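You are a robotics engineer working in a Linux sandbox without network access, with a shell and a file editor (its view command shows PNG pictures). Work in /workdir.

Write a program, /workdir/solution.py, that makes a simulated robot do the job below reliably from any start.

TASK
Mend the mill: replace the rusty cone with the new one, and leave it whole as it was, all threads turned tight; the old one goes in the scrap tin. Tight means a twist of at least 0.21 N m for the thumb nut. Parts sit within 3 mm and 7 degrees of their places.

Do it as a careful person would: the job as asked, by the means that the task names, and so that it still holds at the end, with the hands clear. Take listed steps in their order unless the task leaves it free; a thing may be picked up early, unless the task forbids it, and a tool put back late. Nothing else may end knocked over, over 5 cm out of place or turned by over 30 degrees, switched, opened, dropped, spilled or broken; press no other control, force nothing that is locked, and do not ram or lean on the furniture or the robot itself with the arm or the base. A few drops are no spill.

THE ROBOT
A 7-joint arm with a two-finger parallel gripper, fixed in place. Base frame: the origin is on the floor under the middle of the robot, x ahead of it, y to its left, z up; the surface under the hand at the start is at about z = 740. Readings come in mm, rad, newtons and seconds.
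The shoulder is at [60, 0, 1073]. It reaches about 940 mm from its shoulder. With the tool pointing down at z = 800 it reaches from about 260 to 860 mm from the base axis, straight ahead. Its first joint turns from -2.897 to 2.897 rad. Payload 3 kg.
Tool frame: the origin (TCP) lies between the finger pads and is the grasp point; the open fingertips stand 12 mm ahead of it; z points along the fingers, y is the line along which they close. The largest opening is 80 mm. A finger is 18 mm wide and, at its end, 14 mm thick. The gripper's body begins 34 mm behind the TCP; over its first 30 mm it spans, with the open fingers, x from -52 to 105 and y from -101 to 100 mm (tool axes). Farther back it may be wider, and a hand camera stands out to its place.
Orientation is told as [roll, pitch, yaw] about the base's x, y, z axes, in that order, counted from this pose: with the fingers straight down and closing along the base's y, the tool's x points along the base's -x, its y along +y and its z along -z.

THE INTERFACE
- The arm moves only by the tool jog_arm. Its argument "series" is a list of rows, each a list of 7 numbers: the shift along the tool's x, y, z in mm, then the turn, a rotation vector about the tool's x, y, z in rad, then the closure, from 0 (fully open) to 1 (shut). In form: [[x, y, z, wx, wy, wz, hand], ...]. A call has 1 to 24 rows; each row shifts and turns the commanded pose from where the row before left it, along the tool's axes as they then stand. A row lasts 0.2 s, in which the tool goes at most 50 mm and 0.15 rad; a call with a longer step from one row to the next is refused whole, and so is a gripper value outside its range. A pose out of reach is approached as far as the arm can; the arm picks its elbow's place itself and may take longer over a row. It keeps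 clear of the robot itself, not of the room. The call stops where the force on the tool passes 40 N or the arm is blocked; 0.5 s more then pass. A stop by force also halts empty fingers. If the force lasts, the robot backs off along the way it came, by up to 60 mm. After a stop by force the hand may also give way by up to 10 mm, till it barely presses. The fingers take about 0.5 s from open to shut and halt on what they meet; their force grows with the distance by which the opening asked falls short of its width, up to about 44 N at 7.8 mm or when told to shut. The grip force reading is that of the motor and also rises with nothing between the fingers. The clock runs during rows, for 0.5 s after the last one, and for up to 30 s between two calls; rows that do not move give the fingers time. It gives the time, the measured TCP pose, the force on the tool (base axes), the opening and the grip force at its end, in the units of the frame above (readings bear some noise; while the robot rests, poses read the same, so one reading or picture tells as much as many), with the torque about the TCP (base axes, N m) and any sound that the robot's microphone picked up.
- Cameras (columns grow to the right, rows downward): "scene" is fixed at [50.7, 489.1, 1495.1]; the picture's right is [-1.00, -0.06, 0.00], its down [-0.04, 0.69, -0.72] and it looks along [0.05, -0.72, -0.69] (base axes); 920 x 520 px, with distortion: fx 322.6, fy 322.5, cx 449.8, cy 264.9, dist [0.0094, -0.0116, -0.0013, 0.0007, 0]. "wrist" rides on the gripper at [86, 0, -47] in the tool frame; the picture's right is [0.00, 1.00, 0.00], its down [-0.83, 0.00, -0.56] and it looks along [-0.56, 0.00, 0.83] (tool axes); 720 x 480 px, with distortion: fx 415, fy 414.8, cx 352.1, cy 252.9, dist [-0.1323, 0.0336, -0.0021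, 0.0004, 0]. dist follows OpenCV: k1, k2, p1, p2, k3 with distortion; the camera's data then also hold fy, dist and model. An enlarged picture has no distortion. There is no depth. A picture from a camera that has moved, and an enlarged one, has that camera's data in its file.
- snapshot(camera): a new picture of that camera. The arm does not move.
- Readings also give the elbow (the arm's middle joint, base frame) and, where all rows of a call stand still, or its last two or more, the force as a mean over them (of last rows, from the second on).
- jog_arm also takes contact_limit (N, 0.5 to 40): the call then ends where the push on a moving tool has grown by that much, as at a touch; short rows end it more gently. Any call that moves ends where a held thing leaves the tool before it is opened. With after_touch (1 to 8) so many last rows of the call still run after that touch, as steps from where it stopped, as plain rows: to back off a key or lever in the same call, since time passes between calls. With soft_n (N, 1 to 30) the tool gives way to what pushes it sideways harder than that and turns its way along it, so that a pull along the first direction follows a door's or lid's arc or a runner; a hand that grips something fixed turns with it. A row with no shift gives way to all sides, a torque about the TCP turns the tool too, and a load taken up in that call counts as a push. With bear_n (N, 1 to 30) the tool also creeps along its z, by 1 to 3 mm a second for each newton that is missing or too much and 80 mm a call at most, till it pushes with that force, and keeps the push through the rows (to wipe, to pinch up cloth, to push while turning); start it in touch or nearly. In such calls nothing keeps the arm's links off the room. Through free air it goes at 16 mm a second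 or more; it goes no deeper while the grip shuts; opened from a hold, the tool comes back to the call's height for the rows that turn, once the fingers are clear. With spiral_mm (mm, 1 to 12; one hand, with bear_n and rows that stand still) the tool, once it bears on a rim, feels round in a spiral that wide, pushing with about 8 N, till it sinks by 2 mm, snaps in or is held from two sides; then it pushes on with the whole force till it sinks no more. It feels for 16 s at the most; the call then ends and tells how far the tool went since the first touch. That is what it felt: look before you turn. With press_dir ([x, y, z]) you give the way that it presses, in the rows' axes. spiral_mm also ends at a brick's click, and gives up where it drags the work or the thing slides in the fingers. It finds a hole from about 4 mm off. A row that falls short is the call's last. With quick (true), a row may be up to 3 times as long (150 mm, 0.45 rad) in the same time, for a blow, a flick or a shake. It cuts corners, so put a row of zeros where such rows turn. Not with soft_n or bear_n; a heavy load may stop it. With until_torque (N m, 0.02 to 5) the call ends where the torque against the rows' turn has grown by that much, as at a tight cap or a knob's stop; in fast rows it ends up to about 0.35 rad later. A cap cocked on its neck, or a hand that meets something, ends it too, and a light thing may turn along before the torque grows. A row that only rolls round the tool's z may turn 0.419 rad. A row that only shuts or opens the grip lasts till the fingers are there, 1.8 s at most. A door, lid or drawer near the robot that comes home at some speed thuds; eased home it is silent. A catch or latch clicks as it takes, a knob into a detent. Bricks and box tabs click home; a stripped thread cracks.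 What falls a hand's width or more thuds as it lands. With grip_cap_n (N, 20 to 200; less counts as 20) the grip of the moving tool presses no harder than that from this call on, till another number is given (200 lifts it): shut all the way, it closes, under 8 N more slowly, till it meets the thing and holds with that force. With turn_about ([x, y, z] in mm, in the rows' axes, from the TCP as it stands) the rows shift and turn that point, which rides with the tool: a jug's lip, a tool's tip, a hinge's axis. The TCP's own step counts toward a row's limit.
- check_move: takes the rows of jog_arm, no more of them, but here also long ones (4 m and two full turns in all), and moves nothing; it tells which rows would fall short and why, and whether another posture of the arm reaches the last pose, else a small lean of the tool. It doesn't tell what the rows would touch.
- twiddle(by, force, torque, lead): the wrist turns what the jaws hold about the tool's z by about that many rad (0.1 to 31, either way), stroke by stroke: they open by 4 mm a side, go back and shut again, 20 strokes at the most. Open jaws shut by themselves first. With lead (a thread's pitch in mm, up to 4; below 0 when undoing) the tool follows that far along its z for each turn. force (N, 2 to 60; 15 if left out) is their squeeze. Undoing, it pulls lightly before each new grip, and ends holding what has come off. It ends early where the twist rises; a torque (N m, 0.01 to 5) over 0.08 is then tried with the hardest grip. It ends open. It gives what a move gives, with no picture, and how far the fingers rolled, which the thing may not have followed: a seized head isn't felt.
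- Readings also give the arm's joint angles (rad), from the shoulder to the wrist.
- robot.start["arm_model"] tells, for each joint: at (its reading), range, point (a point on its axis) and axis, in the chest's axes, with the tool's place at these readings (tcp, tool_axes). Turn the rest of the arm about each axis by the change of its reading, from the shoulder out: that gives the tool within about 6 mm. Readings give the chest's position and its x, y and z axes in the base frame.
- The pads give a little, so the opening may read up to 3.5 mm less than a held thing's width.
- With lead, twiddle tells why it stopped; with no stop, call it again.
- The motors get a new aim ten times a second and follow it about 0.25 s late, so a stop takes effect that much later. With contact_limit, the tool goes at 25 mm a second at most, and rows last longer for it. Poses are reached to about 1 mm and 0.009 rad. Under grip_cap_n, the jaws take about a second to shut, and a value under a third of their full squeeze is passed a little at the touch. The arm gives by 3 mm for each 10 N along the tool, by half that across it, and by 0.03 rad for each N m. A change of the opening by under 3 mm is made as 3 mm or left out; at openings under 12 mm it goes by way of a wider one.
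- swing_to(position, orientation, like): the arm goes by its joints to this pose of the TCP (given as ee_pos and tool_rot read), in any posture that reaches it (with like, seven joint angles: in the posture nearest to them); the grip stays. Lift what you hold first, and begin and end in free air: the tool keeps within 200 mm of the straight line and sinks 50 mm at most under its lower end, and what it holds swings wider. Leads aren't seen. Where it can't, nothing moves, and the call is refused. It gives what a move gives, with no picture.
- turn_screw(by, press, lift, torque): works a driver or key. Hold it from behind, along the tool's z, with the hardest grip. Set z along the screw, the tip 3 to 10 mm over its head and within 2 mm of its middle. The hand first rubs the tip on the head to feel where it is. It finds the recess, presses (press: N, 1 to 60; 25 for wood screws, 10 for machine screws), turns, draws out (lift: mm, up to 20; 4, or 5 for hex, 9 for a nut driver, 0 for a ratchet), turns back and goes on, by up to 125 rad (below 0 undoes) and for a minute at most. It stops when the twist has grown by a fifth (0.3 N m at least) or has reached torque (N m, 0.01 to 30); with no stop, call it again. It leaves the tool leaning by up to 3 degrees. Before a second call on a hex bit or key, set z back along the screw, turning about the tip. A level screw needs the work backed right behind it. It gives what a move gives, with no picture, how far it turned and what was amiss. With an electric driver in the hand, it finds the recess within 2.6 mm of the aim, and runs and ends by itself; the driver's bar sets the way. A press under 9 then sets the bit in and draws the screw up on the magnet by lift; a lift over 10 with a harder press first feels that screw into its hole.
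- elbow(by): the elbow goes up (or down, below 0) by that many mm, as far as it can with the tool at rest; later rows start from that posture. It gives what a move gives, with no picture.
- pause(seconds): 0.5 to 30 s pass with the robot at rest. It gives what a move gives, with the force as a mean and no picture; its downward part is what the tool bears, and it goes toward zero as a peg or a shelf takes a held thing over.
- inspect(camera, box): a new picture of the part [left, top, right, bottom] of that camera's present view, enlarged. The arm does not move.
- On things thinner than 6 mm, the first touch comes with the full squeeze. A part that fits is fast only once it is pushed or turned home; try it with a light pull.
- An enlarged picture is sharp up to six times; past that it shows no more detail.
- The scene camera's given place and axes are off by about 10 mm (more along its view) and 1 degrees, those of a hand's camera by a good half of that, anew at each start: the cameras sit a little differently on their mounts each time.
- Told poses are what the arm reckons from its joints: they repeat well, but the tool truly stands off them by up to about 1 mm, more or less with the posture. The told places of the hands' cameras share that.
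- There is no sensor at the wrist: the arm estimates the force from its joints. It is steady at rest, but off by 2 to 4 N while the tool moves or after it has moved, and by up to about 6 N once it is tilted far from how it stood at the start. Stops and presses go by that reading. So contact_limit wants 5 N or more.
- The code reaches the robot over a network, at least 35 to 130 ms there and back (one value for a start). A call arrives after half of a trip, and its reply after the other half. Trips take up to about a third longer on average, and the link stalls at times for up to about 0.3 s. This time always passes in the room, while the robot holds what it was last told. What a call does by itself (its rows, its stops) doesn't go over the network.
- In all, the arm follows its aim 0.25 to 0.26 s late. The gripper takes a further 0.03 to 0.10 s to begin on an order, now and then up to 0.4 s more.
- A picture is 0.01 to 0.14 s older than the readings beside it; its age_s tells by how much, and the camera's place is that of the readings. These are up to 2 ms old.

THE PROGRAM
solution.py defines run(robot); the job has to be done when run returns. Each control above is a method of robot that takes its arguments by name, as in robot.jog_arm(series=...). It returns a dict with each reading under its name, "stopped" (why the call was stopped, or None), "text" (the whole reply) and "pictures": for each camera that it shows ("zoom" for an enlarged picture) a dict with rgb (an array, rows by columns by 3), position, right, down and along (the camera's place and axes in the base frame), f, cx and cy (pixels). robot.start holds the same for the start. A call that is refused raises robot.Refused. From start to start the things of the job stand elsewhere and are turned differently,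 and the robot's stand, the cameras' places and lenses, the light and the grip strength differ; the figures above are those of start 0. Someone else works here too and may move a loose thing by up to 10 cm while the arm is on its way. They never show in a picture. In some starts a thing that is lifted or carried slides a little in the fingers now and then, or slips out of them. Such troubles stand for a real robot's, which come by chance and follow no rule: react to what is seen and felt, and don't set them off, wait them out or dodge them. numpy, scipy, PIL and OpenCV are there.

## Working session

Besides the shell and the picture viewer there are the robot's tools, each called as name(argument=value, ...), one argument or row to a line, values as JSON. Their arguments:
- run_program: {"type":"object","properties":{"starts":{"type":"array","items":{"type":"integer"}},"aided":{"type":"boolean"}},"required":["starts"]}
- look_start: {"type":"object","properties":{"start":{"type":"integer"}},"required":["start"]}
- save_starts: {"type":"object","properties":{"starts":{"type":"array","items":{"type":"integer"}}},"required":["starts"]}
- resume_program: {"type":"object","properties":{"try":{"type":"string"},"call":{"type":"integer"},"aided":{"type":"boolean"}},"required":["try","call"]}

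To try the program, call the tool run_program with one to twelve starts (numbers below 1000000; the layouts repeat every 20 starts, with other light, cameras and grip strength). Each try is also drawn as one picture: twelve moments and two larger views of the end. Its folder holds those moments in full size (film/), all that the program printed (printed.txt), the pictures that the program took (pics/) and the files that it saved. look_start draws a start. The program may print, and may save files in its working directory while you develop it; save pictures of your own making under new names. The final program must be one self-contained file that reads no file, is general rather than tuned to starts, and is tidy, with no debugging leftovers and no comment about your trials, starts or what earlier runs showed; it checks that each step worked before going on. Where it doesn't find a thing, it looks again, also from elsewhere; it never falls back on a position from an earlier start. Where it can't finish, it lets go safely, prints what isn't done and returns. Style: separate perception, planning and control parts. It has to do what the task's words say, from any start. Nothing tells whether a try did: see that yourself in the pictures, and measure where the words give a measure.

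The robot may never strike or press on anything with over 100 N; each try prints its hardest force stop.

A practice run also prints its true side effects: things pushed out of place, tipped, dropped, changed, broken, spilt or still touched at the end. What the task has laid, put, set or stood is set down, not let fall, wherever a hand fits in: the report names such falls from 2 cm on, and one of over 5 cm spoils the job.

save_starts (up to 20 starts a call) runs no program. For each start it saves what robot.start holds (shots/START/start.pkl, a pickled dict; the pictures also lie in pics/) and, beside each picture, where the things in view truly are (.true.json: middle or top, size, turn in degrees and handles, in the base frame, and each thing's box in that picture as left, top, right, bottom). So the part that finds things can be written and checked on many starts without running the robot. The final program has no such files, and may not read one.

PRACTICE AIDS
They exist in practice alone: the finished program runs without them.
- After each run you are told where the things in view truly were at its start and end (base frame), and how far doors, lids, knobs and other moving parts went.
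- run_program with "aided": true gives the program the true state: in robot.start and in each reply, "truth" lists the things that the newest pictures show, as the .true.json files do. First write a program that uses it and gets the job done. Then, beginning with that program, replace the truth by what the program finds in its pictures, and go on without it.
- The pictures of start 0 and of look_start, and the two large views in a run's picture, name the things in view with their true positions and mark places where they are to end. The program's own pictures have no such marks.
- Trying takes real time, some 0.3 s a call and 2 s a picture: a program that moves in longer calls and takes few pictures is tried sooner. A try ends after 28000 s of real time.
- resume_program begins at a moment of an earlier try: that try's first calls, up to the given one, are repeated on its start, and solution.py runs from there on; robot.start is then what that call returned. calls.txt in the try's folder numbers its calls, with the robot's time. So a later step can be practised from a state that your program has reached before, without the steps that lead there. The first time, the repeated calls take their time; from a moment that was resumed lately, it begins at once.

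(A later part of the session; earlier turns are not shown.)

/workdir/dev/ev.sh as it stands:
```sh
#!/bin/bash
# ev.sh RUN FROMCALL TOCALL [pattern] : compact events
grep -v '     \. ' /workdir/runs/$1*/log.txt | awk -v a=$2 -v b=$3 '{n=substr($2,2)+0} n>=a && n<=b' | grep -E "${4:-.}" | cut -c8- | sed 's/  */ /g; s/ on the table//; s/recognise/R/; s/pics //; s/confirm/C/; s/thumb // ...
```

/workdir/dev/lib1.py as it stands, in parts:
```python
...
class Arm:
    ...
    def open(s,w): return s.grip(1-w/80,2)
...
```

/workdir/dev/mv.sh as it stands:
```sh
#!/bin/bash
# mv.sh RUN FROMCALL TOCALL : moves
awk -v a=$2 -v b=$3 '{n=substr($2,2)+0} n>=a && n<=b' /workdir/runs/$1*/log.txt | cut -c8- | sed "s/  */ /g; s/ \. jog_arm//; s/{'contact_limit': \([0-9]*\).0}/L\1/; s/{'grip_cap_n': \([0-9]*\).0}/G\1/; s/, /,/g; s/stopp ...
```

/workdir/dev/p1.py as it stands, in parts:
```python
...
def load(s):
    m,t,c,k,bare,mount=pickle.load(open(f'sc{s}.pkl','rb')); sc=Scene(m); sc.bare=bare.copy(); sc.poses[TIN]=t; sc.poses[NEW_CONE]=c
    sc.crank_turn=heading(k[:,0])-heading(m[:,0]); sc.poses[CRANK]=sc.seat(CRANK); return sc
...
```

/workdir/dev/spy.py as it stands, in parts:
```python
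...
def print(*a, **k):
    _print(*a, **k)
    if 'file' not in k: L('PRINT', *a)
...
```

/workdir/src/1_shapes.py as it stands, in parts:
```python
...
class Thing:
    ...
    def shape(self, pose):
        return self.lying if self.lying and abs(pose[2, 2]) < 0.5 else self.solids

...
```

```bash
cd /workdir; echo --- 16; W=160 dev/ev.sh 028_start16 510 2000 'DROP|PRINT|recognise' | head -22;  for s in 11 14 19; do echo "--- $s"; W=160 dev/ev.sh 028_start$s 30 2000 'DROP|PRINT|recognise' | head -20; done
```

```text
--- 16
#597 PRINT the arm was stopped in row 6: the held thing left the tool; the commanded pose is now the measured one.
#612 R hopper True 116 3 true [539.0, 85.0, 768.0] 0 -90.0 sup [73. 75. 75.] err [-1.7 0.2 0.2] tilt 0/0
#622 PRINT the arm was stopped in row 5: the held thing left the tool; the commanded pose is now the measured one.
#637 R hopper True 121 3 true [414.0, 3.0, 769.0] 179 -62.0 sup [85. 76. 82.] err [-1. -3.6 -0.8] tilt 179/180 yaw -62.0/0 OLD
#637 PRINT the hand has no room to take the hopper.
#648 R hopper True 124 3 true [414.0, 3.0, 769.0] 179 -62.0 sup [84. 76. 83.] err [-1. -3.4 -0.8] tilt 179/180 yaw -62.0/0 OLD
#648 PRINT the hand has no room to take the hopper.
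#659 R hopper True 127 3 true [414.0, 3.0, 769.0] 179 -62.0 sup [83. 76. 82.] err [-1.1 -3.5 -0.8] tilt 179/180 yaw -62.0/0 OLD
#659 PRINT the hand has no room to take the hopper.
#670 R hopper True 130 3 true [414.0, 3.0, 769.0] 179 -62.0 sup [83. 75. 83.] err [-1.2 -3.3 -0.8] tilt 179/180 yaw -62.0/0 OLD
#670 PRINT the hand has no room to take the hopper.
#681 R hopper True 133 3 true [414.0, 3.0, 769.0] 179 -62.0 sup [84. 76. 82.] err [-1. -3.6 -0.8] tilt 179/180 yaw -62.0/0 OLD
#681 PRINT the hand has no room to take the hopper.
#692 R hopper True 136 3 true [414.0, 3.0, 769.0] 179 -62.0 sup [83. 76. 83.] err [-1.2 -3.5 -0.8] tilt 179/180 yaw -62.0/0 OLD
#692 PRINT the hand has no room to take the hopper.
#696 PRINT Stopped: the hopper is not seated. Not done: the hopper is not seated; the lid is not seated; the crank is not seated; the nut is not seated.
--- 11
#71 DROP crank [571. 339.6 949.4]
#72 PRINT dropped.
#86 R crank True 17 3 true [543.0, 347.0, 757.0] 0 -117.0 sup [72. 65. 68.] err [0.3 0.5 -0.7] tilt 0/0
#99 DROP lid [527.4 395.1 955. ]
#100 PRINT dropped.
#129 R lid False 28 3 true [530.0, 398.0, 770.0] 0 -87.0
#140 PRINT Stopped: the lid was not found. Not done: the rusty cone is not in the tin; the new cone is not seated; the lid is not seated; the crank is not seate
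--- 14
#48 DROP nut [579.9 253.8 867. ]
#49 PRINT dropped.
#64 R nut True 13 3 true [583.0, 256.0, 749.0] 0 -56.0 sup [69. 68. 68.] err [-0.4 -1.2 -1.2] tilt 0/180
#89 R nut True 18 3 true [467.0, 54.0, 755.0] 90 -165.0 sup [46. 52. 45.] err [-0.3 0.5 -0.6] tilt 90/90
#241 DROP grinding ring [438.6 -18.2 965.8]
#242 PRINT dropped.
#256 R grinding ring True 48 3 sup [91. 94. 93.] 
#329 PRINT the new cone has left the fingers.
#476 PRINT the arm was stopped in row 5: the arm was blocked (upper arm on something outside); the commanded pose is now the measured one.
#487 R crank True 85 3 true [660.0, 43.0, 912.0] 8 -90.0 sup [78. 69. 76.] err [-82.3 273.1 -155.4] tilt 8/0 yaw -90.0/-47 OLD
#492 PRINT the arm was stopped in row 3: the arm was blocked (upper arm on something outside); the commanded pose is now the measured one.
#503 R crank True 88 3 true [660.0, 43.0, 912.0] 8 -90.0 sup [78. 69. 77.] err [-82.1 273.2 -155.4] tilt 8/0 yaw -90.0/-47 OLD
#513 DROP crank [556.4 338.6 861.5]
#514 PRINT dropped.
#528 R crank True 93 3 true [660.0, 43.0, 912.0] 8 -90.0 sup [77. 69. 76.] err [-121.7 313.7 -155.4] tilt 8/0 yaw -90.0/-46 OLD
#595 PRINT the nut does not go down the shaft.
#628 PRINT the nut does not go down the shaft.
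#661 PRINT the nut does not go down the shaft.
#684 PRINT the arm was stopped in row 6: the held thing left the tool; the commanded pose is now the measured one.
#689 PRINT Stopped: the nut is not seated. Not done: the nut is not seated.
--- 19
#47 DROP nut [644.7 127. 958. ]
#48 PRINT dropped.
#65 R nut True 14 3 true [645.0, 126.0, 797.0] 0 -20.0 sup [75. 67. 72.] on the box err [0.1 1.3 -1. ] tilt 0/180
#93 R nut True 19 3 true [452.0, 52.0, 755.0] 90 15.0 sup [51. 53. 47.] err [0.4 1.2 -0.4] tilt 90/90
#151 DROP lid [606.6 -111.9 955.7]
#152 PRINT dropped.
#166 R lid False 33 3 true [606.0, -112.0, 752.0] 0 -92.0
#175 R lid True 36 3 true [606.0, -112.0, 752.0] 0 -92.0 sup [78. 71. 72.] err [0.6 0.4 -0.2] tilt 0/0
#363 PRINT the fingers missed the housing.
#376 R housing False 69 3 true [439.0, -91.0, 766.0] 0 -90.0
#388 R housing True 73 3 true [439.0, -91.0, 766.0] 0 -90.0 sup [82. 88. 87.] err [0.6 0.2 -0.2] tilt 0/0
#425 DROP feed worm [501.1 -46. 930.7]
#426 PRINT dropped.
#440 R feed worm True 82 3 true [457.0, -58.0, 750.0] 90 -75.0 sup [40. 45. 48.] err [1.1 -1. -0.2] tilt 90/90
#465 R feed worm True 87 3 true [519.0, 0.0, 750.0] 90 2.0 sup [28. 37. 50.] err [1. 0.7 -0.2] tilt 90/90
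#634 PRINT the nut does not go down the shaft.
#667 PRINT the nut does not go down the shaft.
#700 PRINT the nut does not go down the shaft.
#733 PRINT the nut does not go down the shaft.
#748 PRINT Stopped: the nut is not seated. Not done: the nut is not seated.
```

```bash
cd /workdir; python3 - <<'E'
import sys,glob,cv2,numpy as np
def pic(s,n):
    d=f'/workdir/runs/028_start{s}'; fs=sorted(glob.glob(d+'/pics/*wrist.png'),key=lambda f:int(f.split('/')[-1].split('_')[0]))
    im=cv2.imread(fs[n]); cv2.putText(im,f'{s}:{n}',(5,25),0,0.9,(0,255,0),2); return cv2.resize(im,(480,320),interpolation=cv2.INTER_AREA)
L=[(10,50),(10,51),(18,21),(18,22),(17,108),(17,109),(16,18),(16,19),(16,38)]
ims=[pic(*a) for a in L]
cv2.imwrite('/workdir/v/a.png',np.vstack([np.hstack(ims[i:i+3]) for i in range(0,9,3)]))
E
```

```text
(no output)
```

View /workdir/v/a.png

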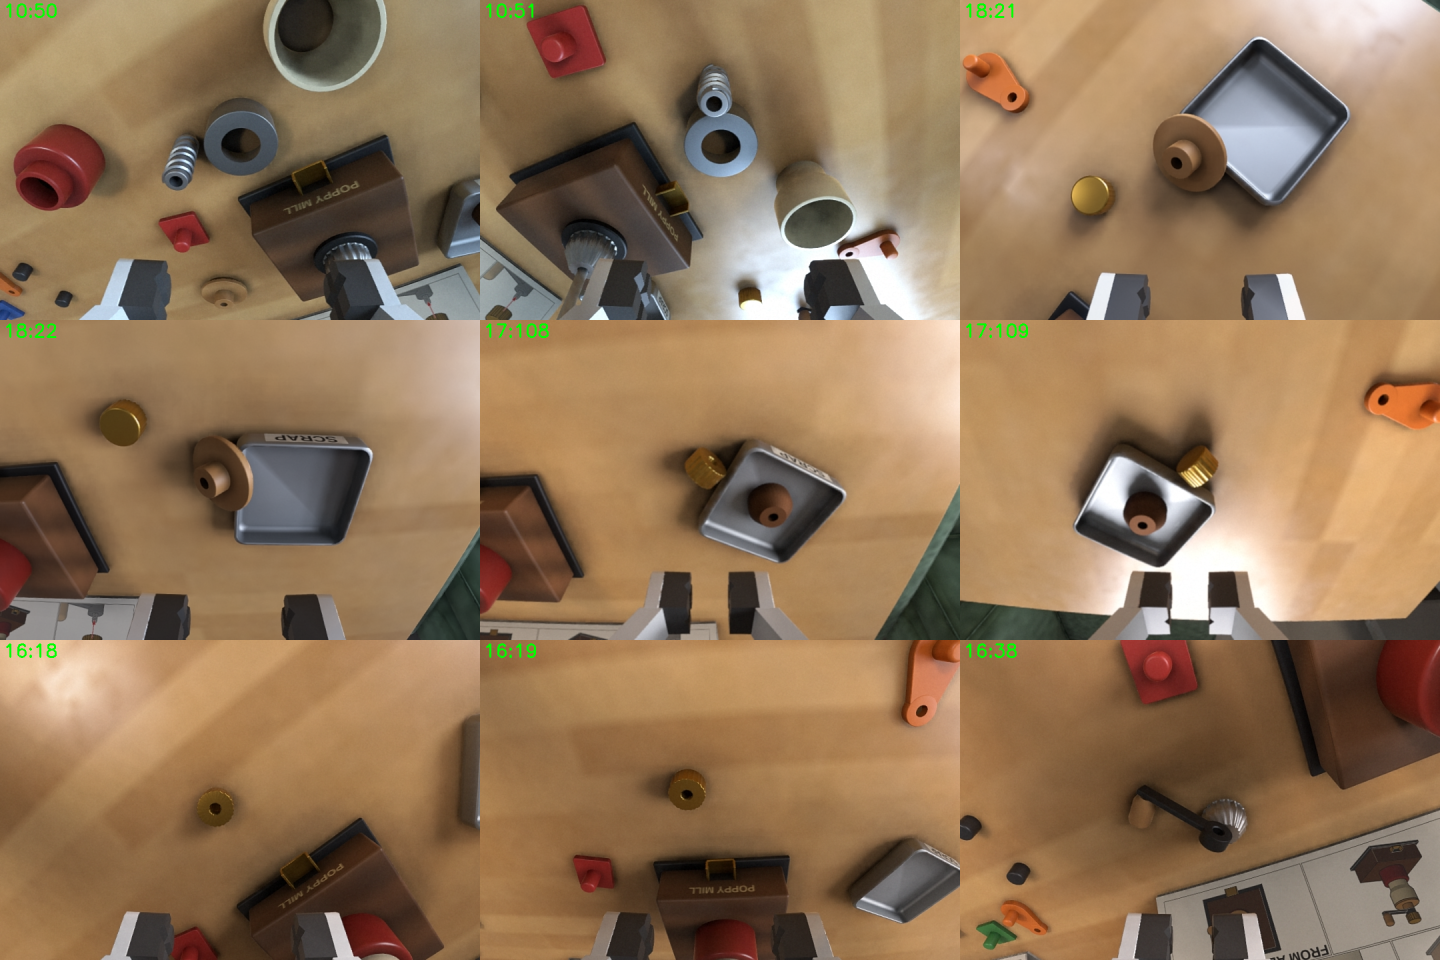

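```bash
cd /workdir; W=175 dev/mv.sh 028_start16 458 472; echo; W=175 dev/mv.sh 028_start16 488 495; echo;  W=175 dev/mv.sh 028_start16 512 520; echo; W=175 dev/mv.sh 028_start16 588 598; echo; W=175 dev/mv.sh 028_start16 614 623
```

```text
#458 confirm mill True pic 90 [658.8 323.9 740.2] sup 0.70 -0.3 
#458 == bring grinding ring seated
#458 == take grinding ring seated False
#460 12 [400.0,151.7,846.5] [0.002,0.73,1.838] F [0.5,1.9,-1.6] w 52.5 g 0.0 
#461 confirm grinding ring True pic 91 [420.1 81.8 740.2] sup 0.93 on the table err [-0.9 -0.2 0.2] tilt 0/0 yaw -120.0/-30
#462 2 G200 [400.3,151.8,846.6] [0.002,0.73,1.838] F [0.5,2.1,-1.6] w 72.6 g 0.1 
#464 4 [419.3,81.6,799.7] [0.002,0.73,1.838] F [1.3,0.7,-0.8] w 72.6 g 0.0 
#465 5 L9 [419.2,82.6,782.1] [0.003,0.73,1.838] F [0.7,0.1,-2.2] w 72.6 g 0.1 
#466 4 L9 [419.2,82.6,775.3] [0.003,0.729,1.829] F [-0.5,0.2,-1.6] w 72.6 g 0.0 
#467 2 G30 [419.2,82.6,775.3] [0.002,0.729,1.829] F [-1.3,0.3,-1.5] w 53.4 g 27.1 
#468 held grinding ring pic 92 moved [ 0. -0. 0.] sup 0.84 err [-0.5 -0.4 0.2] tilt 0/0 yaw -120.0/-30 | nominal err [-0.5 -0.4 0.2] 
#469 6 L14 [419.4,82.8,799.4] [0.002,0.729,1.829] F [0.1,0.3,-3.9] w 53.4 g 26.6 
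#469 == seat
#471 7 [419.0,83.5,922.7] [0.004,0.735,1.834] F [0.6,0.6,-1.7] w 23.7 g 0.0 row 5: the held thing left the tool; the commanded pose is now the measured one thud
#471 PRINT Trying again: the arm was row 5: the held thing left the tool; the commanded pose is now the measured one.
#471 == recover
#472 . pause 0 {'seconds': 1.5} [419.0,83.6,922.8] [0.004,0.733,1.833] F [0.6,0.6,-1.8] w 0.0 g 14.2 

#489 7 [419.5,83.6,800.4] [0.005,0.733,1.836] F [1.6,1.1,-0.8] w 72.0 g 0.1 
#490 5 L9 [419.7,83.5,781.4] [0.005,0.733,1.834] F [0.5,0.9,-1.4] w 72.0 g 0.0 
#491 4 L9 [419.2,85.1,775.8] [-0.005,0.731,1.829] F [1.4,0.1,-1.3] w 72.0 g 0.2 
#492 2 G30 [419.3,85.1,775.7] [-0.004,0.731,1.831] F [1.9,0.3,-1.4] w 53.4 g 27.2 
#493 held grinding ring pic 97 moved [-0.1 0.5 -0.1] sup 0.83 err [-0.6 0.7 0.1] tilt 0/0 yaw -119.0/0 | nominal err [-0.1 0.7 0.1] 
#494 6 L14 [418.8,85.6,800.3] [-0.005,0.731,1.832] F [1.6,1.3,-1.0] w 33.6 g 0.0 row 6: the held thing left the tool; the commanded pose is now the measured one 
#494 PRINT Trying again: the arm was row 6: the held thing left the tool; the commanded pose is now the measured one.
#494 == recover
#495 . pause 0 {'seconds': 1.5} [418.8,85.1,800.4] [-0.003,0.731,1.834] F [0.9,0.6,-1.1] w 0.0 g 35.3 

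#512 7 [422.2,85.9,800.1] [0.0,0.731,1.836] F [1.3,1.0,-0.8] w 72.3 g 0.0 
#513 5 L9 [422.5,86.1,781.9] [0.0,0.732,1.835] F [1.1,1.6,-1.5] w 72.3 g 0.1 
#514 4 L9 [421.7,85.7,774.7] [0.0,0.732,1.835] F [1.8,1.1,-2.0] w 72.3 g 0.2 
#515 2 G30 [421.6,85.8,774.8] [0.002,0.731,1.827] F [2.0,0.7,-2.6] w 53.4 g 26.9 
#516 held grinding ring pic 102 moved [-0.1 0.9 -0.2] sup 0.84 err [-0.8 -0.2 0.4] tilt 0/0 yaw -119.0/-1 | nominal err [ 0.1 -0.2 0.3] 
#517 6 L14 [421.4,85.6,799.3] [0.0,0.731,1.827] F [1.2,0.0,-4.0] w 53.4 g 27.0 
#517 == seat
#519 7 [421.3,86.4,969.4] [-0.002,0.735,1.829] F [-0.2,0.4,-3.2] w 53.4 g 27.1 
#520 13 [658.3,325.4,979.2] [0.0,0.735,1.829] F [1.1,0.3,-3.9] w 53.4 g 27.2 

#588 11 [484.9,136.0,861.0] [-0.002,0.737,2.349] F [-0.9,0.3,-0.4] w 33.3 g 0.1 
#589 confirm hopper True pic 113 [537.3 84.1 740.2] sup 0.67 on the table err [-1.7 -0.9 0.2] tilt 0/0 yaw -90.0/-0
#590 2 G200 [484.9,136.3,861.0] [-0.002,0.737,2.351] F [-1.0,0.3,-0.4] w 77.4 g 0.1 
#592 4 [535.9,84.4,822.7] [-0.002,0.737,2.351] F [-1.5,0.9,-0.1] w 77.4 g 0.1 
#593 6 L9 [535.9,84.2,797.8] [-0.002,0.737,2.351] F [-0.1,-0.4,-0.6] w 77.4 g 0.0 
#594 4 L9 [535.6,86.3,791.3] [-0.002,0.737,2.351] F [-0.4,-0.4,-0.6] w 77.4 g 0.0 
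#595 2 G30 [535.6,86.3,791.3] [-0.002,0.737,2.351] F [-0.4,-0.5,-0.5] w 58.5 g 26.4 
#596 held hopper pic 114 moved [-0.2 0.2 -0.3] sup 0.49 err [-1.9 -0.5 0.3] tilt 0/0 yaw -90.0/-0 | nominal err [-1.5 -0.6 0.2] 
#597 6 L14 [535.9,86.0,816.3] [0.009,0.733,2.358] F [-1.4,-1.8,-1.8] w 46.8 g 0.1 row 6: the held thing left the tool; the commanded pose is now the measured one 
#597 PRINT Trying again: the arm was row 6: the held thing left the tool; the commanded pose is now the measured one.
#597 == recover
#598 . pause 0 {'seconds': 1.5} [535.9,85.9,816.3] [0.01,0.733,2.36] F [-1.4,-1.2,-1.7] w 0.0 g 14.3 

#615 11 [535.7,87.7,823.1] [-0.002,0.737,2.093] F [-0.3,0.0,-0.4] w 76.8 g 0.0 
#616 6 L9 [536.7,87.4,798.4] [-0.002,0.737,2.091] F [-0.3,-0.2,-0.4] w 76.8 g 0.1 
#617 4 L9 [535.9,86.9,791.4] [-0.002,0.737,2.091] F [-0.3,-1.2,-0.8] w 76.8 g 0.3 
#618 2 G30 [536.0,86.5,791.5] [-0.004,0.73,2.091] F [-0.5,-0.4,-0.9] w 58.2 g 26.0 
#619 held hopper pic 119 moved [-0. 0.3 -0. ] sup 0.54 err [-1.3 -0.3 0.3] tilt 0/0 yaw -90.0/0 | nominal err [-1. -0.2 0.3] 
#620 6 L14 [535.9,86.3,816.3] [-0.004,0.73,2.091] F [-0.6,0.2,-1.4] w 58.2 g 26.5 
#620 == seat
#622 7 [536.1,86.5,932.3] [0.005,0.73,2.096] F [0.7,1.2,-0.6] w 34.2 g 0.1 row 5: the held thing left the tool; the commanded pose is now the measured one 
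#622 PRINT Trying again: the arm was row 5: the held thing left the tool; the commanded pose is now the measured one.
#622 == recover
#623 . pause 0 {'seconds': 1.5} [536.1,86.6,932.4] [0.005,0.73,2.098] F [0.7,0.3,-0.7] w 0.0 g 20.5 
```

```bash
cd /workdir; for d in runs/02[2-8]_*; do echo -n "$(basename $d) takes=$(grep -c '== take' $d/log.txt) :"; grep -E '== take|left the tool;.*measured one|has left the fingers' $d/log.txt | python3 -c "
import sys,re
last=None;o=[]
for l in sys.stdin:
    if '== take' in l: last=l.split('== take ')[1][:9].strip()
    elif 'jog_arm' in l or 'has left' in l: o.append(last+'@'+l.split()[1])
print(' ',' '.join(o))"; done; grep -i -E "slip|slid|someone|moved" runs/028_start16/printed.txt | head; tail -12 runs/028_start16/printed.txt | cut -c1-600
```

```text
022_start0 takes= :  
022_start1 takes= :  
022_start2 takes= :  
022_start3 takes= :  
022_start4 takes= :  
022_start5 takes= :  
022_start6 takes= :  
022_start7 takes= :  
022_start8 takes= :  
022_start9 takes= :  
023_start0 takes=1 :  
024_start0 takes=12 :  feed worm@#114
025_start0 takes=13 :  
026_start0 takes=1 :  
027_start1 takes=16 :  
027_start4 takes=23 :  
027_start5 takes=12 :  feed worm@#116
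027_start7 takes=15 :  hopper wi@#94
027_start8 takes=20 :  
027_start9 takes=14 :  
028_start10 takes=18 :  
028_start11 takes=5 :  
028_start12 takes=17 :  
028_start13 takes=30 :  
028_start14 takes=28 :  new cone@#329 new cone@#329 crank sea@#513 thumb nut@#684
028_start15 takes=30 :  
028_start16 takes=29 :  crank on@#152 crank on@#193 grinding@#471 grinding@#494 hopper se@#597 hopper se@#622
028_start17 takes=28 :  
028_start18 takes=10 :  
028_start19 takes=27 :  
Trying again: dropped.
Trying again: the arm was stopped in row 5: the held thing left the tool; the commanded pose is now the measured one.
Trying again: the arm was stopped in row 6: the held thing left the tool; the commanded pose is now the measured one.
Trying again: the arm was stopped in row 6: the held thing left the tool; the commanded pose is now the measured one.
Trying again: the arm was stopped in row 5: the held thing left the tool; the commanded pose is now the measured one.
Trying again: the hand has no room to take the hopper.
Trying again: the hand has no room to take the hopper.
Trying again: the hand has no room to take the hopper.
Trying again: the hand has no room to take the hopper.
Trying again: the hand has no room to take the hopper.
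Trying again: the hand has no room to take the hopper.
Stopped: the hopper is not seated. Not done: the hopper is not seated; the lid is not seated; the crank is not seated; the thumb nut is not seated.grep: runs/022_start0/log.txt: No such file or directory
grep: runs/022_start0/log.txt: No such file or directory
grep: runs/022_start1/log.txt: No such file or directory
grep: runs/022_start1/log.txt: No such file or directory
grep: runs/022_start2/log.txt: No such file or directory
grep: runs/022_start2/log.txt: No such file or directory
grep: runs/022_start3/log.txt: No such file or directory
grep: runs/022_start3/log.txt: No such file or directory
grep: runs/022_start4/log.txt: No such file or directory
grep: runs/022_start4/log.txt: No such file or directory
grep: runs/022_start5/log.txt: No such file or directory
grep: runs/022_start5/log.txt: No such file or directory
grep: runs/022_start6/log.txt: No such file or directory
grep: runs/022_start6/log.txt: No such file or directory
grep: runs/022_start7/log.txt: No such file or directory
grep: runs/022_start7/log.txt: No such file or directory
grep: runs/022_start8/log.txt: No such file or directory
grep: runs/022_start8/log.txt: No such file or directory
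grep: runs/022_start9/log.txt: No such file or directory
grep: runs/022_start9/log.txt: No such file or directory
```

```bash
cd /workdir; W=200 dev/mv.sh 028_start14 468 478; W=200 dev/mv.sh 028_start14 488 493; echo; W=170 dev/mv.sh 028_start14 322 336; grep -n -E "^ *(475|476|491|492)[ :.]" runs/028_start14/calls.txt | cut -c1-250
```

```text
#468 5 [677.8,55.9,1039.8] [0.005,0.007,2.358] F [0.0,-0.5,2.4] w 36.9 g 0.0 
#469 confirm mill True pic 83 [659.3 74.6 739.6] sup 0.72 89.9 
#469 == bring crank seated
#469 == take crank seated False
#471 24 [573.0,320.7,874.6] [-0.011,-0.002,-0.714] F [-0.7,0.4,2.3] w 36.9 g 0.0 
#472 1 [573.2,320.4,874.9] [-0.009,0.0,-0.71] F [-0.7,0.2,2.3] w 36.9 g 0.0 
#473 confirm crank True pic 84 [556.7 339.1 739.6] sup 0.71 on the table err [ -82. 273.6 -155.4] tilt 8/0 yaw -90.0/-47 OLD
#474 2 G200 [573.2,320.4,874.9] [-0.009,0.0,-0.719] F [-0.9,0.3,2.4] w 41.9 g 0.1 
#476 5 [559.1,338.7,791.9] [-0.007,0.005,-0.719] F [-0.4,-0.3,0.9] w 41.9 g 0.1 row 5: the arm was blocked (upper arm on something outside); the commanded pose is now the measured one 
#476 PRINT Trying again: the arm was row 5: the arm was blocked (upper arm on something outside); the commanded pose is now the measured one.
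#476 == recover
#477 . pause 0 {'seconds': 1.5} [559.1,338.6,791.8] [-0.007,0.005,-0.719] F [-0.4,-0.4,0.9] w 41.9 g 0.1 
#478 2 L14 [559.1,338.6,791.8] [-0.007,0.005,-0.719] F [-0.4,-0.4,0.8] w 41.9 g 0.1 
#478 == take crank seated True
#478 == find crank
#488 2 G200 [577.1,293.8,901.8] [-0.003,0.003,1.548] F [-0.1,-0.4,1.9] w 41.9 g 0.1 
#490 19 [556.0,337.2,778.7] [-0.005,-0.002,-0.714] F [-1.2,-1.8,2.2] w 41.9 g 0.1 
#491 5 L9 [556.1,338.1,762.2] [-0.002,0.002,-0.712] F [-0.3,-0.6,2.7] w 41.9 g 0.0 
#492 4 L9 [555.9,340.4,760.6] [0.003,0.005,-0.71] F [-0.1,-0.6,2.3] w 41.9 g 0.1 row 3: the arm was blocked (upper arm on something outside); the commanded pose is now the measured one 
#492 PRINT Trying again: the arm was row 3: the arm was blocked (upper arm on something outside); the commanded pose is now the measured one.
#492 == recover
#493 . pause 0 {'seconds': 1.5} [555.9,340.4,760.6] [0.003,0.005,-0.71] F [0.0,-0.6,2.4] w 41.9 g 0.2 

#322 7 [559.0,218.2,954.1] [-0.002,0.735,1.564] F [0.0,-2.6,0.6] w 38.9 g 27.1 
#323 7 [659.4,75.5,964.0] [-0.007,0.735,1.567] F [0.1,-0.9,1.3] w 38.9 g 27.2 
#324 held new cone pic 62 moved [0. 0.2 0. ] sup 0.36 err [-121.3 96.8 205.1] tilt 0/0 yaw 140.0/90 OLD | nominal err [-120.6 96.7 205.1] 
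#324 confirm mill True pic 62 [658.9 74.4 739.6] sup 0.79 90.0 
#326 2 [658.2,76.0,954.1] [-0.007,0.735,1.567] F [0.4,-1.7,0.9] w 38.9 g 27.2 
#327 4 L9 [659.3,75.7,945.9] [-0.007,0.735,1.567] F [-0.4,-1.8,1.2] w 38.9 g 26.5 
#328 10 L6 [659.5,75.8,934.7] [-0.007,0.735,1.567] F [0.4,-1.7,2.4] w 38.9 g 27.3 
#329 23 L8 [658.8,75.8,913.3] [-0.007,0.735,1.566] F [0.8,-1.4,2.6] w 25.4 g 0.1 row 5: the held thing left the tool; the commanded pose is now the measured one thud
#329 == work_in [658.9 74.2 825.6 1.6 0.7 -0. ]
#329 PRINT Trying again: the new cone has left the fingers.
#329 == recover
#330 . pause 0 {'seconds': 1.5} [659.7,75.9,913.3] [-0.007,0.735,1.567] F [4.4,-1.9,2.3] w 7.8 g 25.1 
#331 2 G200 [658.8,76.2,913.4] [-0.007,0.735,1.567] F [0.8,-1.7,2.2] w 21.8 g 0.0 
#332 9 L14 [658.7,76.1,950.1] [-0.007,0.735,1.567] F [0.3,-2.2,2.7] w 21.8 g 0.0 
#332 == take new cone seated True
#334 7 [658.3,48.0,958.5] [-0.004,-0.002,1.565] F [-0.3,0.0,1.0] w 21.8 g 0.0 
#335 confirm mill True pic 63 [659.3 74.2 739.6] sup 0.68 89.9 
#335 confirm new cone True pic 63 [659.3 74.2 791.7] sup 0.43 seated err [-120.7 97.2 51.7] tilt 0/0 yaw 140.0/90 OLD
#335 == bring grinding ring seated
#335 == take grinding ring seated False
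475:475 925.1 s check_move
476:476 926.7 s jog_arm
491:491 958.2 s jog_arm
492:492 959.2 s jog_arm
```

```bash
cd /workdir; python3 - <<'E'
import json
for s in range(20): print(s,json.load(open(f'shots/{s}/pics/000_scene.json'))['position'],end='; ')
E
ls runs/028_start14/film; grep -l "blocked" runs/*/log.txt
cat > solution.py <<'E'
def run(robot):
    print({k:v for k,v in robot.start.items() if k in ('ee_pos','tool_rot','elbow','joint angles','stopped')})
    robot.snapshot(camera="scene")
E
```

```text
0 [50.7, 489.1, 1495.1]; 1 [393.9, -634.6, 1494.1]; 2 [391.9, -490.0, 1337.5]; 3 [400.1, -637.4, 1497.3]; 4 [62.7, 498.1, 1337.5]; 5 [221.4, -639.4, 1494.8]; 6 [64.5, 650.1, 1341.2]; 7 [62.6, 499.1, 1337.3]; 8 [56.1, 489.4, 1336.6]; 9 [50.0, -635.7, 1340.5]; 10 [220.2, 487.6, 1336.9]; 11 [60.5, 494.1, 1336.4]; 12 [60.0, 642.7, 1496.8]; 13 [409.3, -490.2, 1339.0]; 14 [402.9, -489.8, 1494.7]; 15 [53.9, -638.3, 1336.7]; 16 [233.6, -493.8, 1343.3]; 17 [399.6, -639.3, 1494.8]; 18 [410.1, -639.2, 1342.3]; 19 [396.7, -486.7, 1339.1]; 00_0s.png
01_31s.png
02_148s.png
03_292s.png
04_346s.png
05_430s.png
06_503s.png
07_620s.png
08_745s.png
09_923s.png
10_1082s.png
11_1368s.png
runs/028_start14/log.txt
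```

resume_program(
  try="028_start14",
  call=476,
)

```text
start 14: the program ran to its end; ended at 927 s after 1 calls; force stops 0; side effects: none; picture: runs/029_start14/film.png
truly, at the start (base frame, mm): cone middle [780.0, -23.0, 752.0], turned 140.0 degrees; mill housing middle [660.0, 75.0, 814.0], turned -90.0 degrees; seed hopper middle [660.0, 75.0, 852.0], turned -90.0 degrees; hopper lid middle [660.0, 75.0, 886.0], turned -90.0 degrees; mill crank middle [660.0, 44.0, 915.0], turned -90.0 degrees; thumb nut middle [660.0, 75.0, 919.0], turned -90.0 degrees; scrap tin top [726.0, 257.0, 744.0], turned -114.0 degrees; swivel cover middle [425.0, 235.0, 752.0], turned -92.0 degrees
truly, at the end (base frame, mm): 
{'stopped': 'stopped in row 5: the arm was blocked (upper arm on something outside); the commanded pose is now the measured one', 'ee_pos': [559.1, 338.7, 791.9], 'tool_rot': [-0.007, 0.005, -0.719], 'joint angles': [-1.494, -1.227, 1.953, 1.89, 1.332, 1.126, 0.599], 'elbow': [113.0, 313.0, 1151.2]}
```

```bash
cd /workdir; ls runs/029_start14/pics; python3 - <<'E'
import cv2,glob,numpy as np
a=cv2.imread(sorted(glob.glob('/workdir/runs/029_start14/pics/*scene.png'))[-1]); b=cv2.imread('/workdir/runs/028_start14/film/09_923s.png'); b=cv2.resize(b,(int(b.shape[1]*520/b.shape[0]),520))
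cv2.imwrite('/workdir/v/a.png',np.hstack([a,b]))
E
```

```text
510_scene.json
510_scene.png
```

View /workdir/v/a.png

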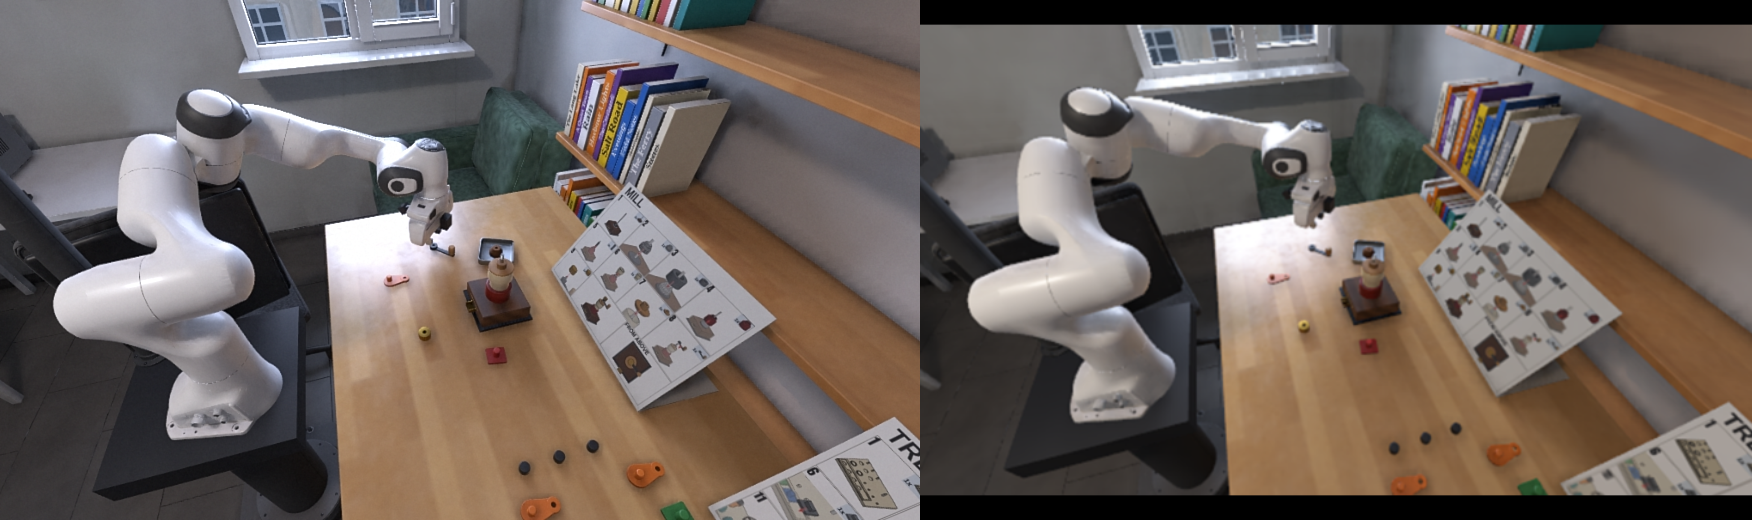

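```bash
cd /workdir; cat > solution.py <<'E'
def run(robot):
    def show(r): print({k:v for k,v in r.items() if k in ('time','ee_pos','tool_rot','elbow','joint angles','stopped')})
    show(robot.start)
    for by in (100,300,300):
        r=robot.elbow(by=by); show(r)
    print(r['text'])
E
```

```text
(no output)
```

resume_program(
  try="028_start14",
  call=474,
)

```text
start 14: the program ran to its end; ended at 929 s after 3 calls; force stops 0; side effects: none; picture: runs/030_start14/film.png
truly, at the start (base frame, mm): cone middle [780.0, -23.0, 752.0], turned 140.0 degrees; mill housing middle [660.0, 75.0, 814.0], turned -90.0 degrees; seed hopper middle [660.0, 75.0, 852.0], turned -90.0 degrees; hopper lid middle [660.0, 75.0, 886.0], turned -90.0 degrees; mill crank middle [660.0, 44.0, 915.0], turned -90.0 degrees; thumb nut middle [660.0, 75.0, 919.0], turned -90.0 degrees; scrap tin top [726.0, 257.0, 744.0], turned -114.0 degrees; swivel cover middle [425.0, 235.0, 752.0], turned -92.0 degrees
truly, at the end (base frame, mm): 
{'stopped': None, 'time': 924.9, 'ee_pos': [573.0, 320.4, 874.9], 'tool_rot': [-0.009, 0.0, -0.719], 'joint angles': [-1.471, -1.131, 1.815, 1.913, 1.206, 1.22, 0.599], 'elbow': [109.9, 301.1, 1189.1]}
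{'stopped': None, 'time': 926.3, 'ee_pos': [573.2, 320.3, 875.7], 'tool_rot': [-0.011, 0.0, -0.719], 'joint angles': [-1.7, -0.71, 2.189, 1.958, 0.75, 0.887, 0.805], 'elbow': [158.0, 231.1, 1280.8]}
{'stopped': None, 'time': 927.7, 'ee_pos': [573.2, 319.8, 874.9], 'tool_rot': [-0.003, 0.0, -0.71], 'joint angles': [-2.14, -0.485, 2.683, 2.002, 0.314, 0.726, 1.061], 'elbow': [206.1, 159.9, 1318.0]}
{'stopped': None, 'time': 928.6, 'ee_pos': [573.1, 320.1, 875.0], 'tool_rot': [-0.003, 0.0, -0.712], 'joint angles': [-2.14, -0.485, 2.681, 2.002, 0.316, 0.728, 1.061], 'elbow': [205.0, 160.0, 1318.1]}
time: 928.6
ee_pos: [573.1, 320.1, 875.0]
tool_rot: [-0.003, 0.0, -0.712]
wrist_force: [0.0, -0.8, 1.9]
ft_torque: [0.22, 0.14, 0.08]
width: 41.9
gripper_force: 0.1
joint angles: [-2.14, -0.485, 2.681, 2.002, 0.316, 0.728, 1.061]
elbow: [205.0, 160.0, 1318.1]
out of reach, approached as far as the arm can: row 1
chest position: [-0.0, 0.1, 1072.9]
chest axes: [[1.0, 0.0, 0.0], [0.0, 1.0, 0.0], [0.0, 0.0, 1.0]]
```

```bash
cd /workdir; grep -hE "recognise .* False|changes" runs/028_start11/log.txt runs/028_start16/log.txt runs/028_start19/log.txt runs/028_start17/log.txt| sed 's/  */ /g' | cut -c1-190; python3 - <<'E'
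import sys,glob,cv2,numpy as np
def pic(s,n):
    d=f'/workdir/runs/028_start{s}'; fs=sorted(glob.glob(d+'/pics/*wrist.png'),key=lambda f:int(f.split('/')[-1].split('_')[0]))
    im=cv2.imread(fs[n]); cv2.putText(im,f'{s}:{n}',(5,25),0,0.9,(0,255,0),2); return cv2.resize(im,(480,320),interpolation=cv2.INTER_AREA)
L=[(11,22),(11,23),(11,29),(16,77),(16,79),(16,82),(19,32),(19,34),(17,104)]
ims=[pic(*a) for a in L]
cv2.imwrite('/workdir/v/a.png',np.vstack([np.hstack(ims[i:i+3]) for i in range(0,9,3)]))
E
```

```text
 313.9 #77 changes crank pic 16 ref 7 [(545, 339, 751)] true [543.0, 347.0, 757.0]
 368.3 #105 changes lid pic 22 ref 2 [] true [530.0, 398.0, 770.0]
 372.5 #108 changes lid pic 23 ref 7 [] true [530.0, 398.0, 770.0]
 374.7 #111 changes lid pic 24 ref 8 [] true [530.0, 398.0, 770.0]
 377.6 #114 changes lid pic 25 ref 9 [] true [530.0, 398.0, 770.0]
 383.5 #117 changes lid pic 26 ref 1 [] true [530.0, 398.0, 770.0]
 386.1 #120 changes lid pic 27 ref 6 [(513, 387, 751)] true [530.0, 398.0, 770.0]
 396.3 #129 recognise lid False pics 28 3 spot [513.2 387.8 751.5] true [530.0, 398.0, 770.0] 0 -87.0
 405.9 #132 changes lid pic 31 ref 3 [] true [530.0, 398.0, 770.0]
 410.0 #135 changes lid pic 32 ref 5 [] true [530.0, 398.0, 770.0]
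 412.3 #138 changes lid pic 33 ref 4 [] true [530.0, 398.0, 770.0]
 289.6 #54 changes thumb nut pic 12 ref 2 [(519, 408, 748)] true [520.0, 424.0, 913.0]
 436.3 #158 changes crank pic 33 ref 1 [(692, 132, 752)] true [716.0, 141.0, 763.0]
 505.3 #199 changes crank pic 41 ref 1 [(692, 134, 752)] true [714.0, 142.0, 763.0]
 827.4 #399 changes new cone pic 77 ref 4 [(400, 313, 752), (591, 303, 752)] true [744.0, 151.0, 752.0]
 837.7 #408 recognise new cone False pics 78 3 spot [400.3 313.4 752.3] true [744.0, 151.0, 752.0] 0 4.0
 854.5 #421 recognise new cone False pics 81 3 spot [591.5 303.3 752.3] true [744.0, 151.0, 752.0] 0 4.0
 861.0 #424 changes new cone pic 84 ref 1 [(733, 136, 752), (445, 473, 752), (607, 257, 752)] true [744.0, 151.0, 752.0]
 939.9 #477 changes grinding ring pic 93 ref 3 [(419, 82, 753), (635, 257, 753)] true [420.0, 82.0, 753.0]
 972.9 #500 changes grinding ring pic 98 ref 3 [(423, 83, 753), (679, 267, 753)] true [423.0, 84.0, 753.0]
1127.1 #603 changes hopper pic 115 ref 1 [(544, 83, 768), (416, 455, 768), (601, 253, 768), (653, 253, 768)] true [539.0, 85.0, 768.0]
1164.9 #628 changes hopper pic 120 ref 1 [(412, 2, 768), (441, 459, 768)] true [414.0, 3.0, 769.0]
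 271.2 #53 changes thumb nut pic 12 ref 8 [(1049, 386, 748)] true [645.0, 126.0, 797.0]
 276.3 #56 changes thumb nut pic 13 ref 1 [(646, 129, 796)] true [645.0, 126.0, 797.0]
 425.1 #157 changes lid pic 32 ref 4 [(336, 82, 751), (611, -113, 751)] true [606.0, -112.0, 752.0]
 435.5 #166 recognise lid False pics 33 3 spot [336.5 82.2 752. ] true [606.0, -112.0, 752.0] 0 -92.0
 765.1 #376 recognise housing False pics 69 3 spot [ 460.9 -146.6 766. ] true [439.0, -91.0, 766.0] 0 -90.0
 772.3 #379 changes housing pic 72 ref 3 [(440, -90, 765)] true [439.0, -91.0, 766.0]
 850.1 #431 changes feed worm pic 81 ref 3 [(458, -56, 749)] true [457.0, -58.0, 750.0]
 722.0 #336 changes feed worm pic 60 ref 1 [(537, 173, 749)] true [538.0, 174.0, 750.0]
 874.9 #443 changes hopper pic 79 ref 3 [(503, 90, 767)] true [499.0, 88.0, 768.0]
 992.0 #522 changes crank pic 92 ref 4 [(666, 35, 751)] true [669.0, 45.0, 757.0]
1401.9 #603 recognise thumb nut False pics 103 3 spot [659.7 175.4 925.7] true [587.0, 399.0, 755.0] 90 -136.0
1405.4 #606 changes thumb nut pic 106 ref 1 [(590, 403, 748)] true [587.0, 399.0, 755.0]
```

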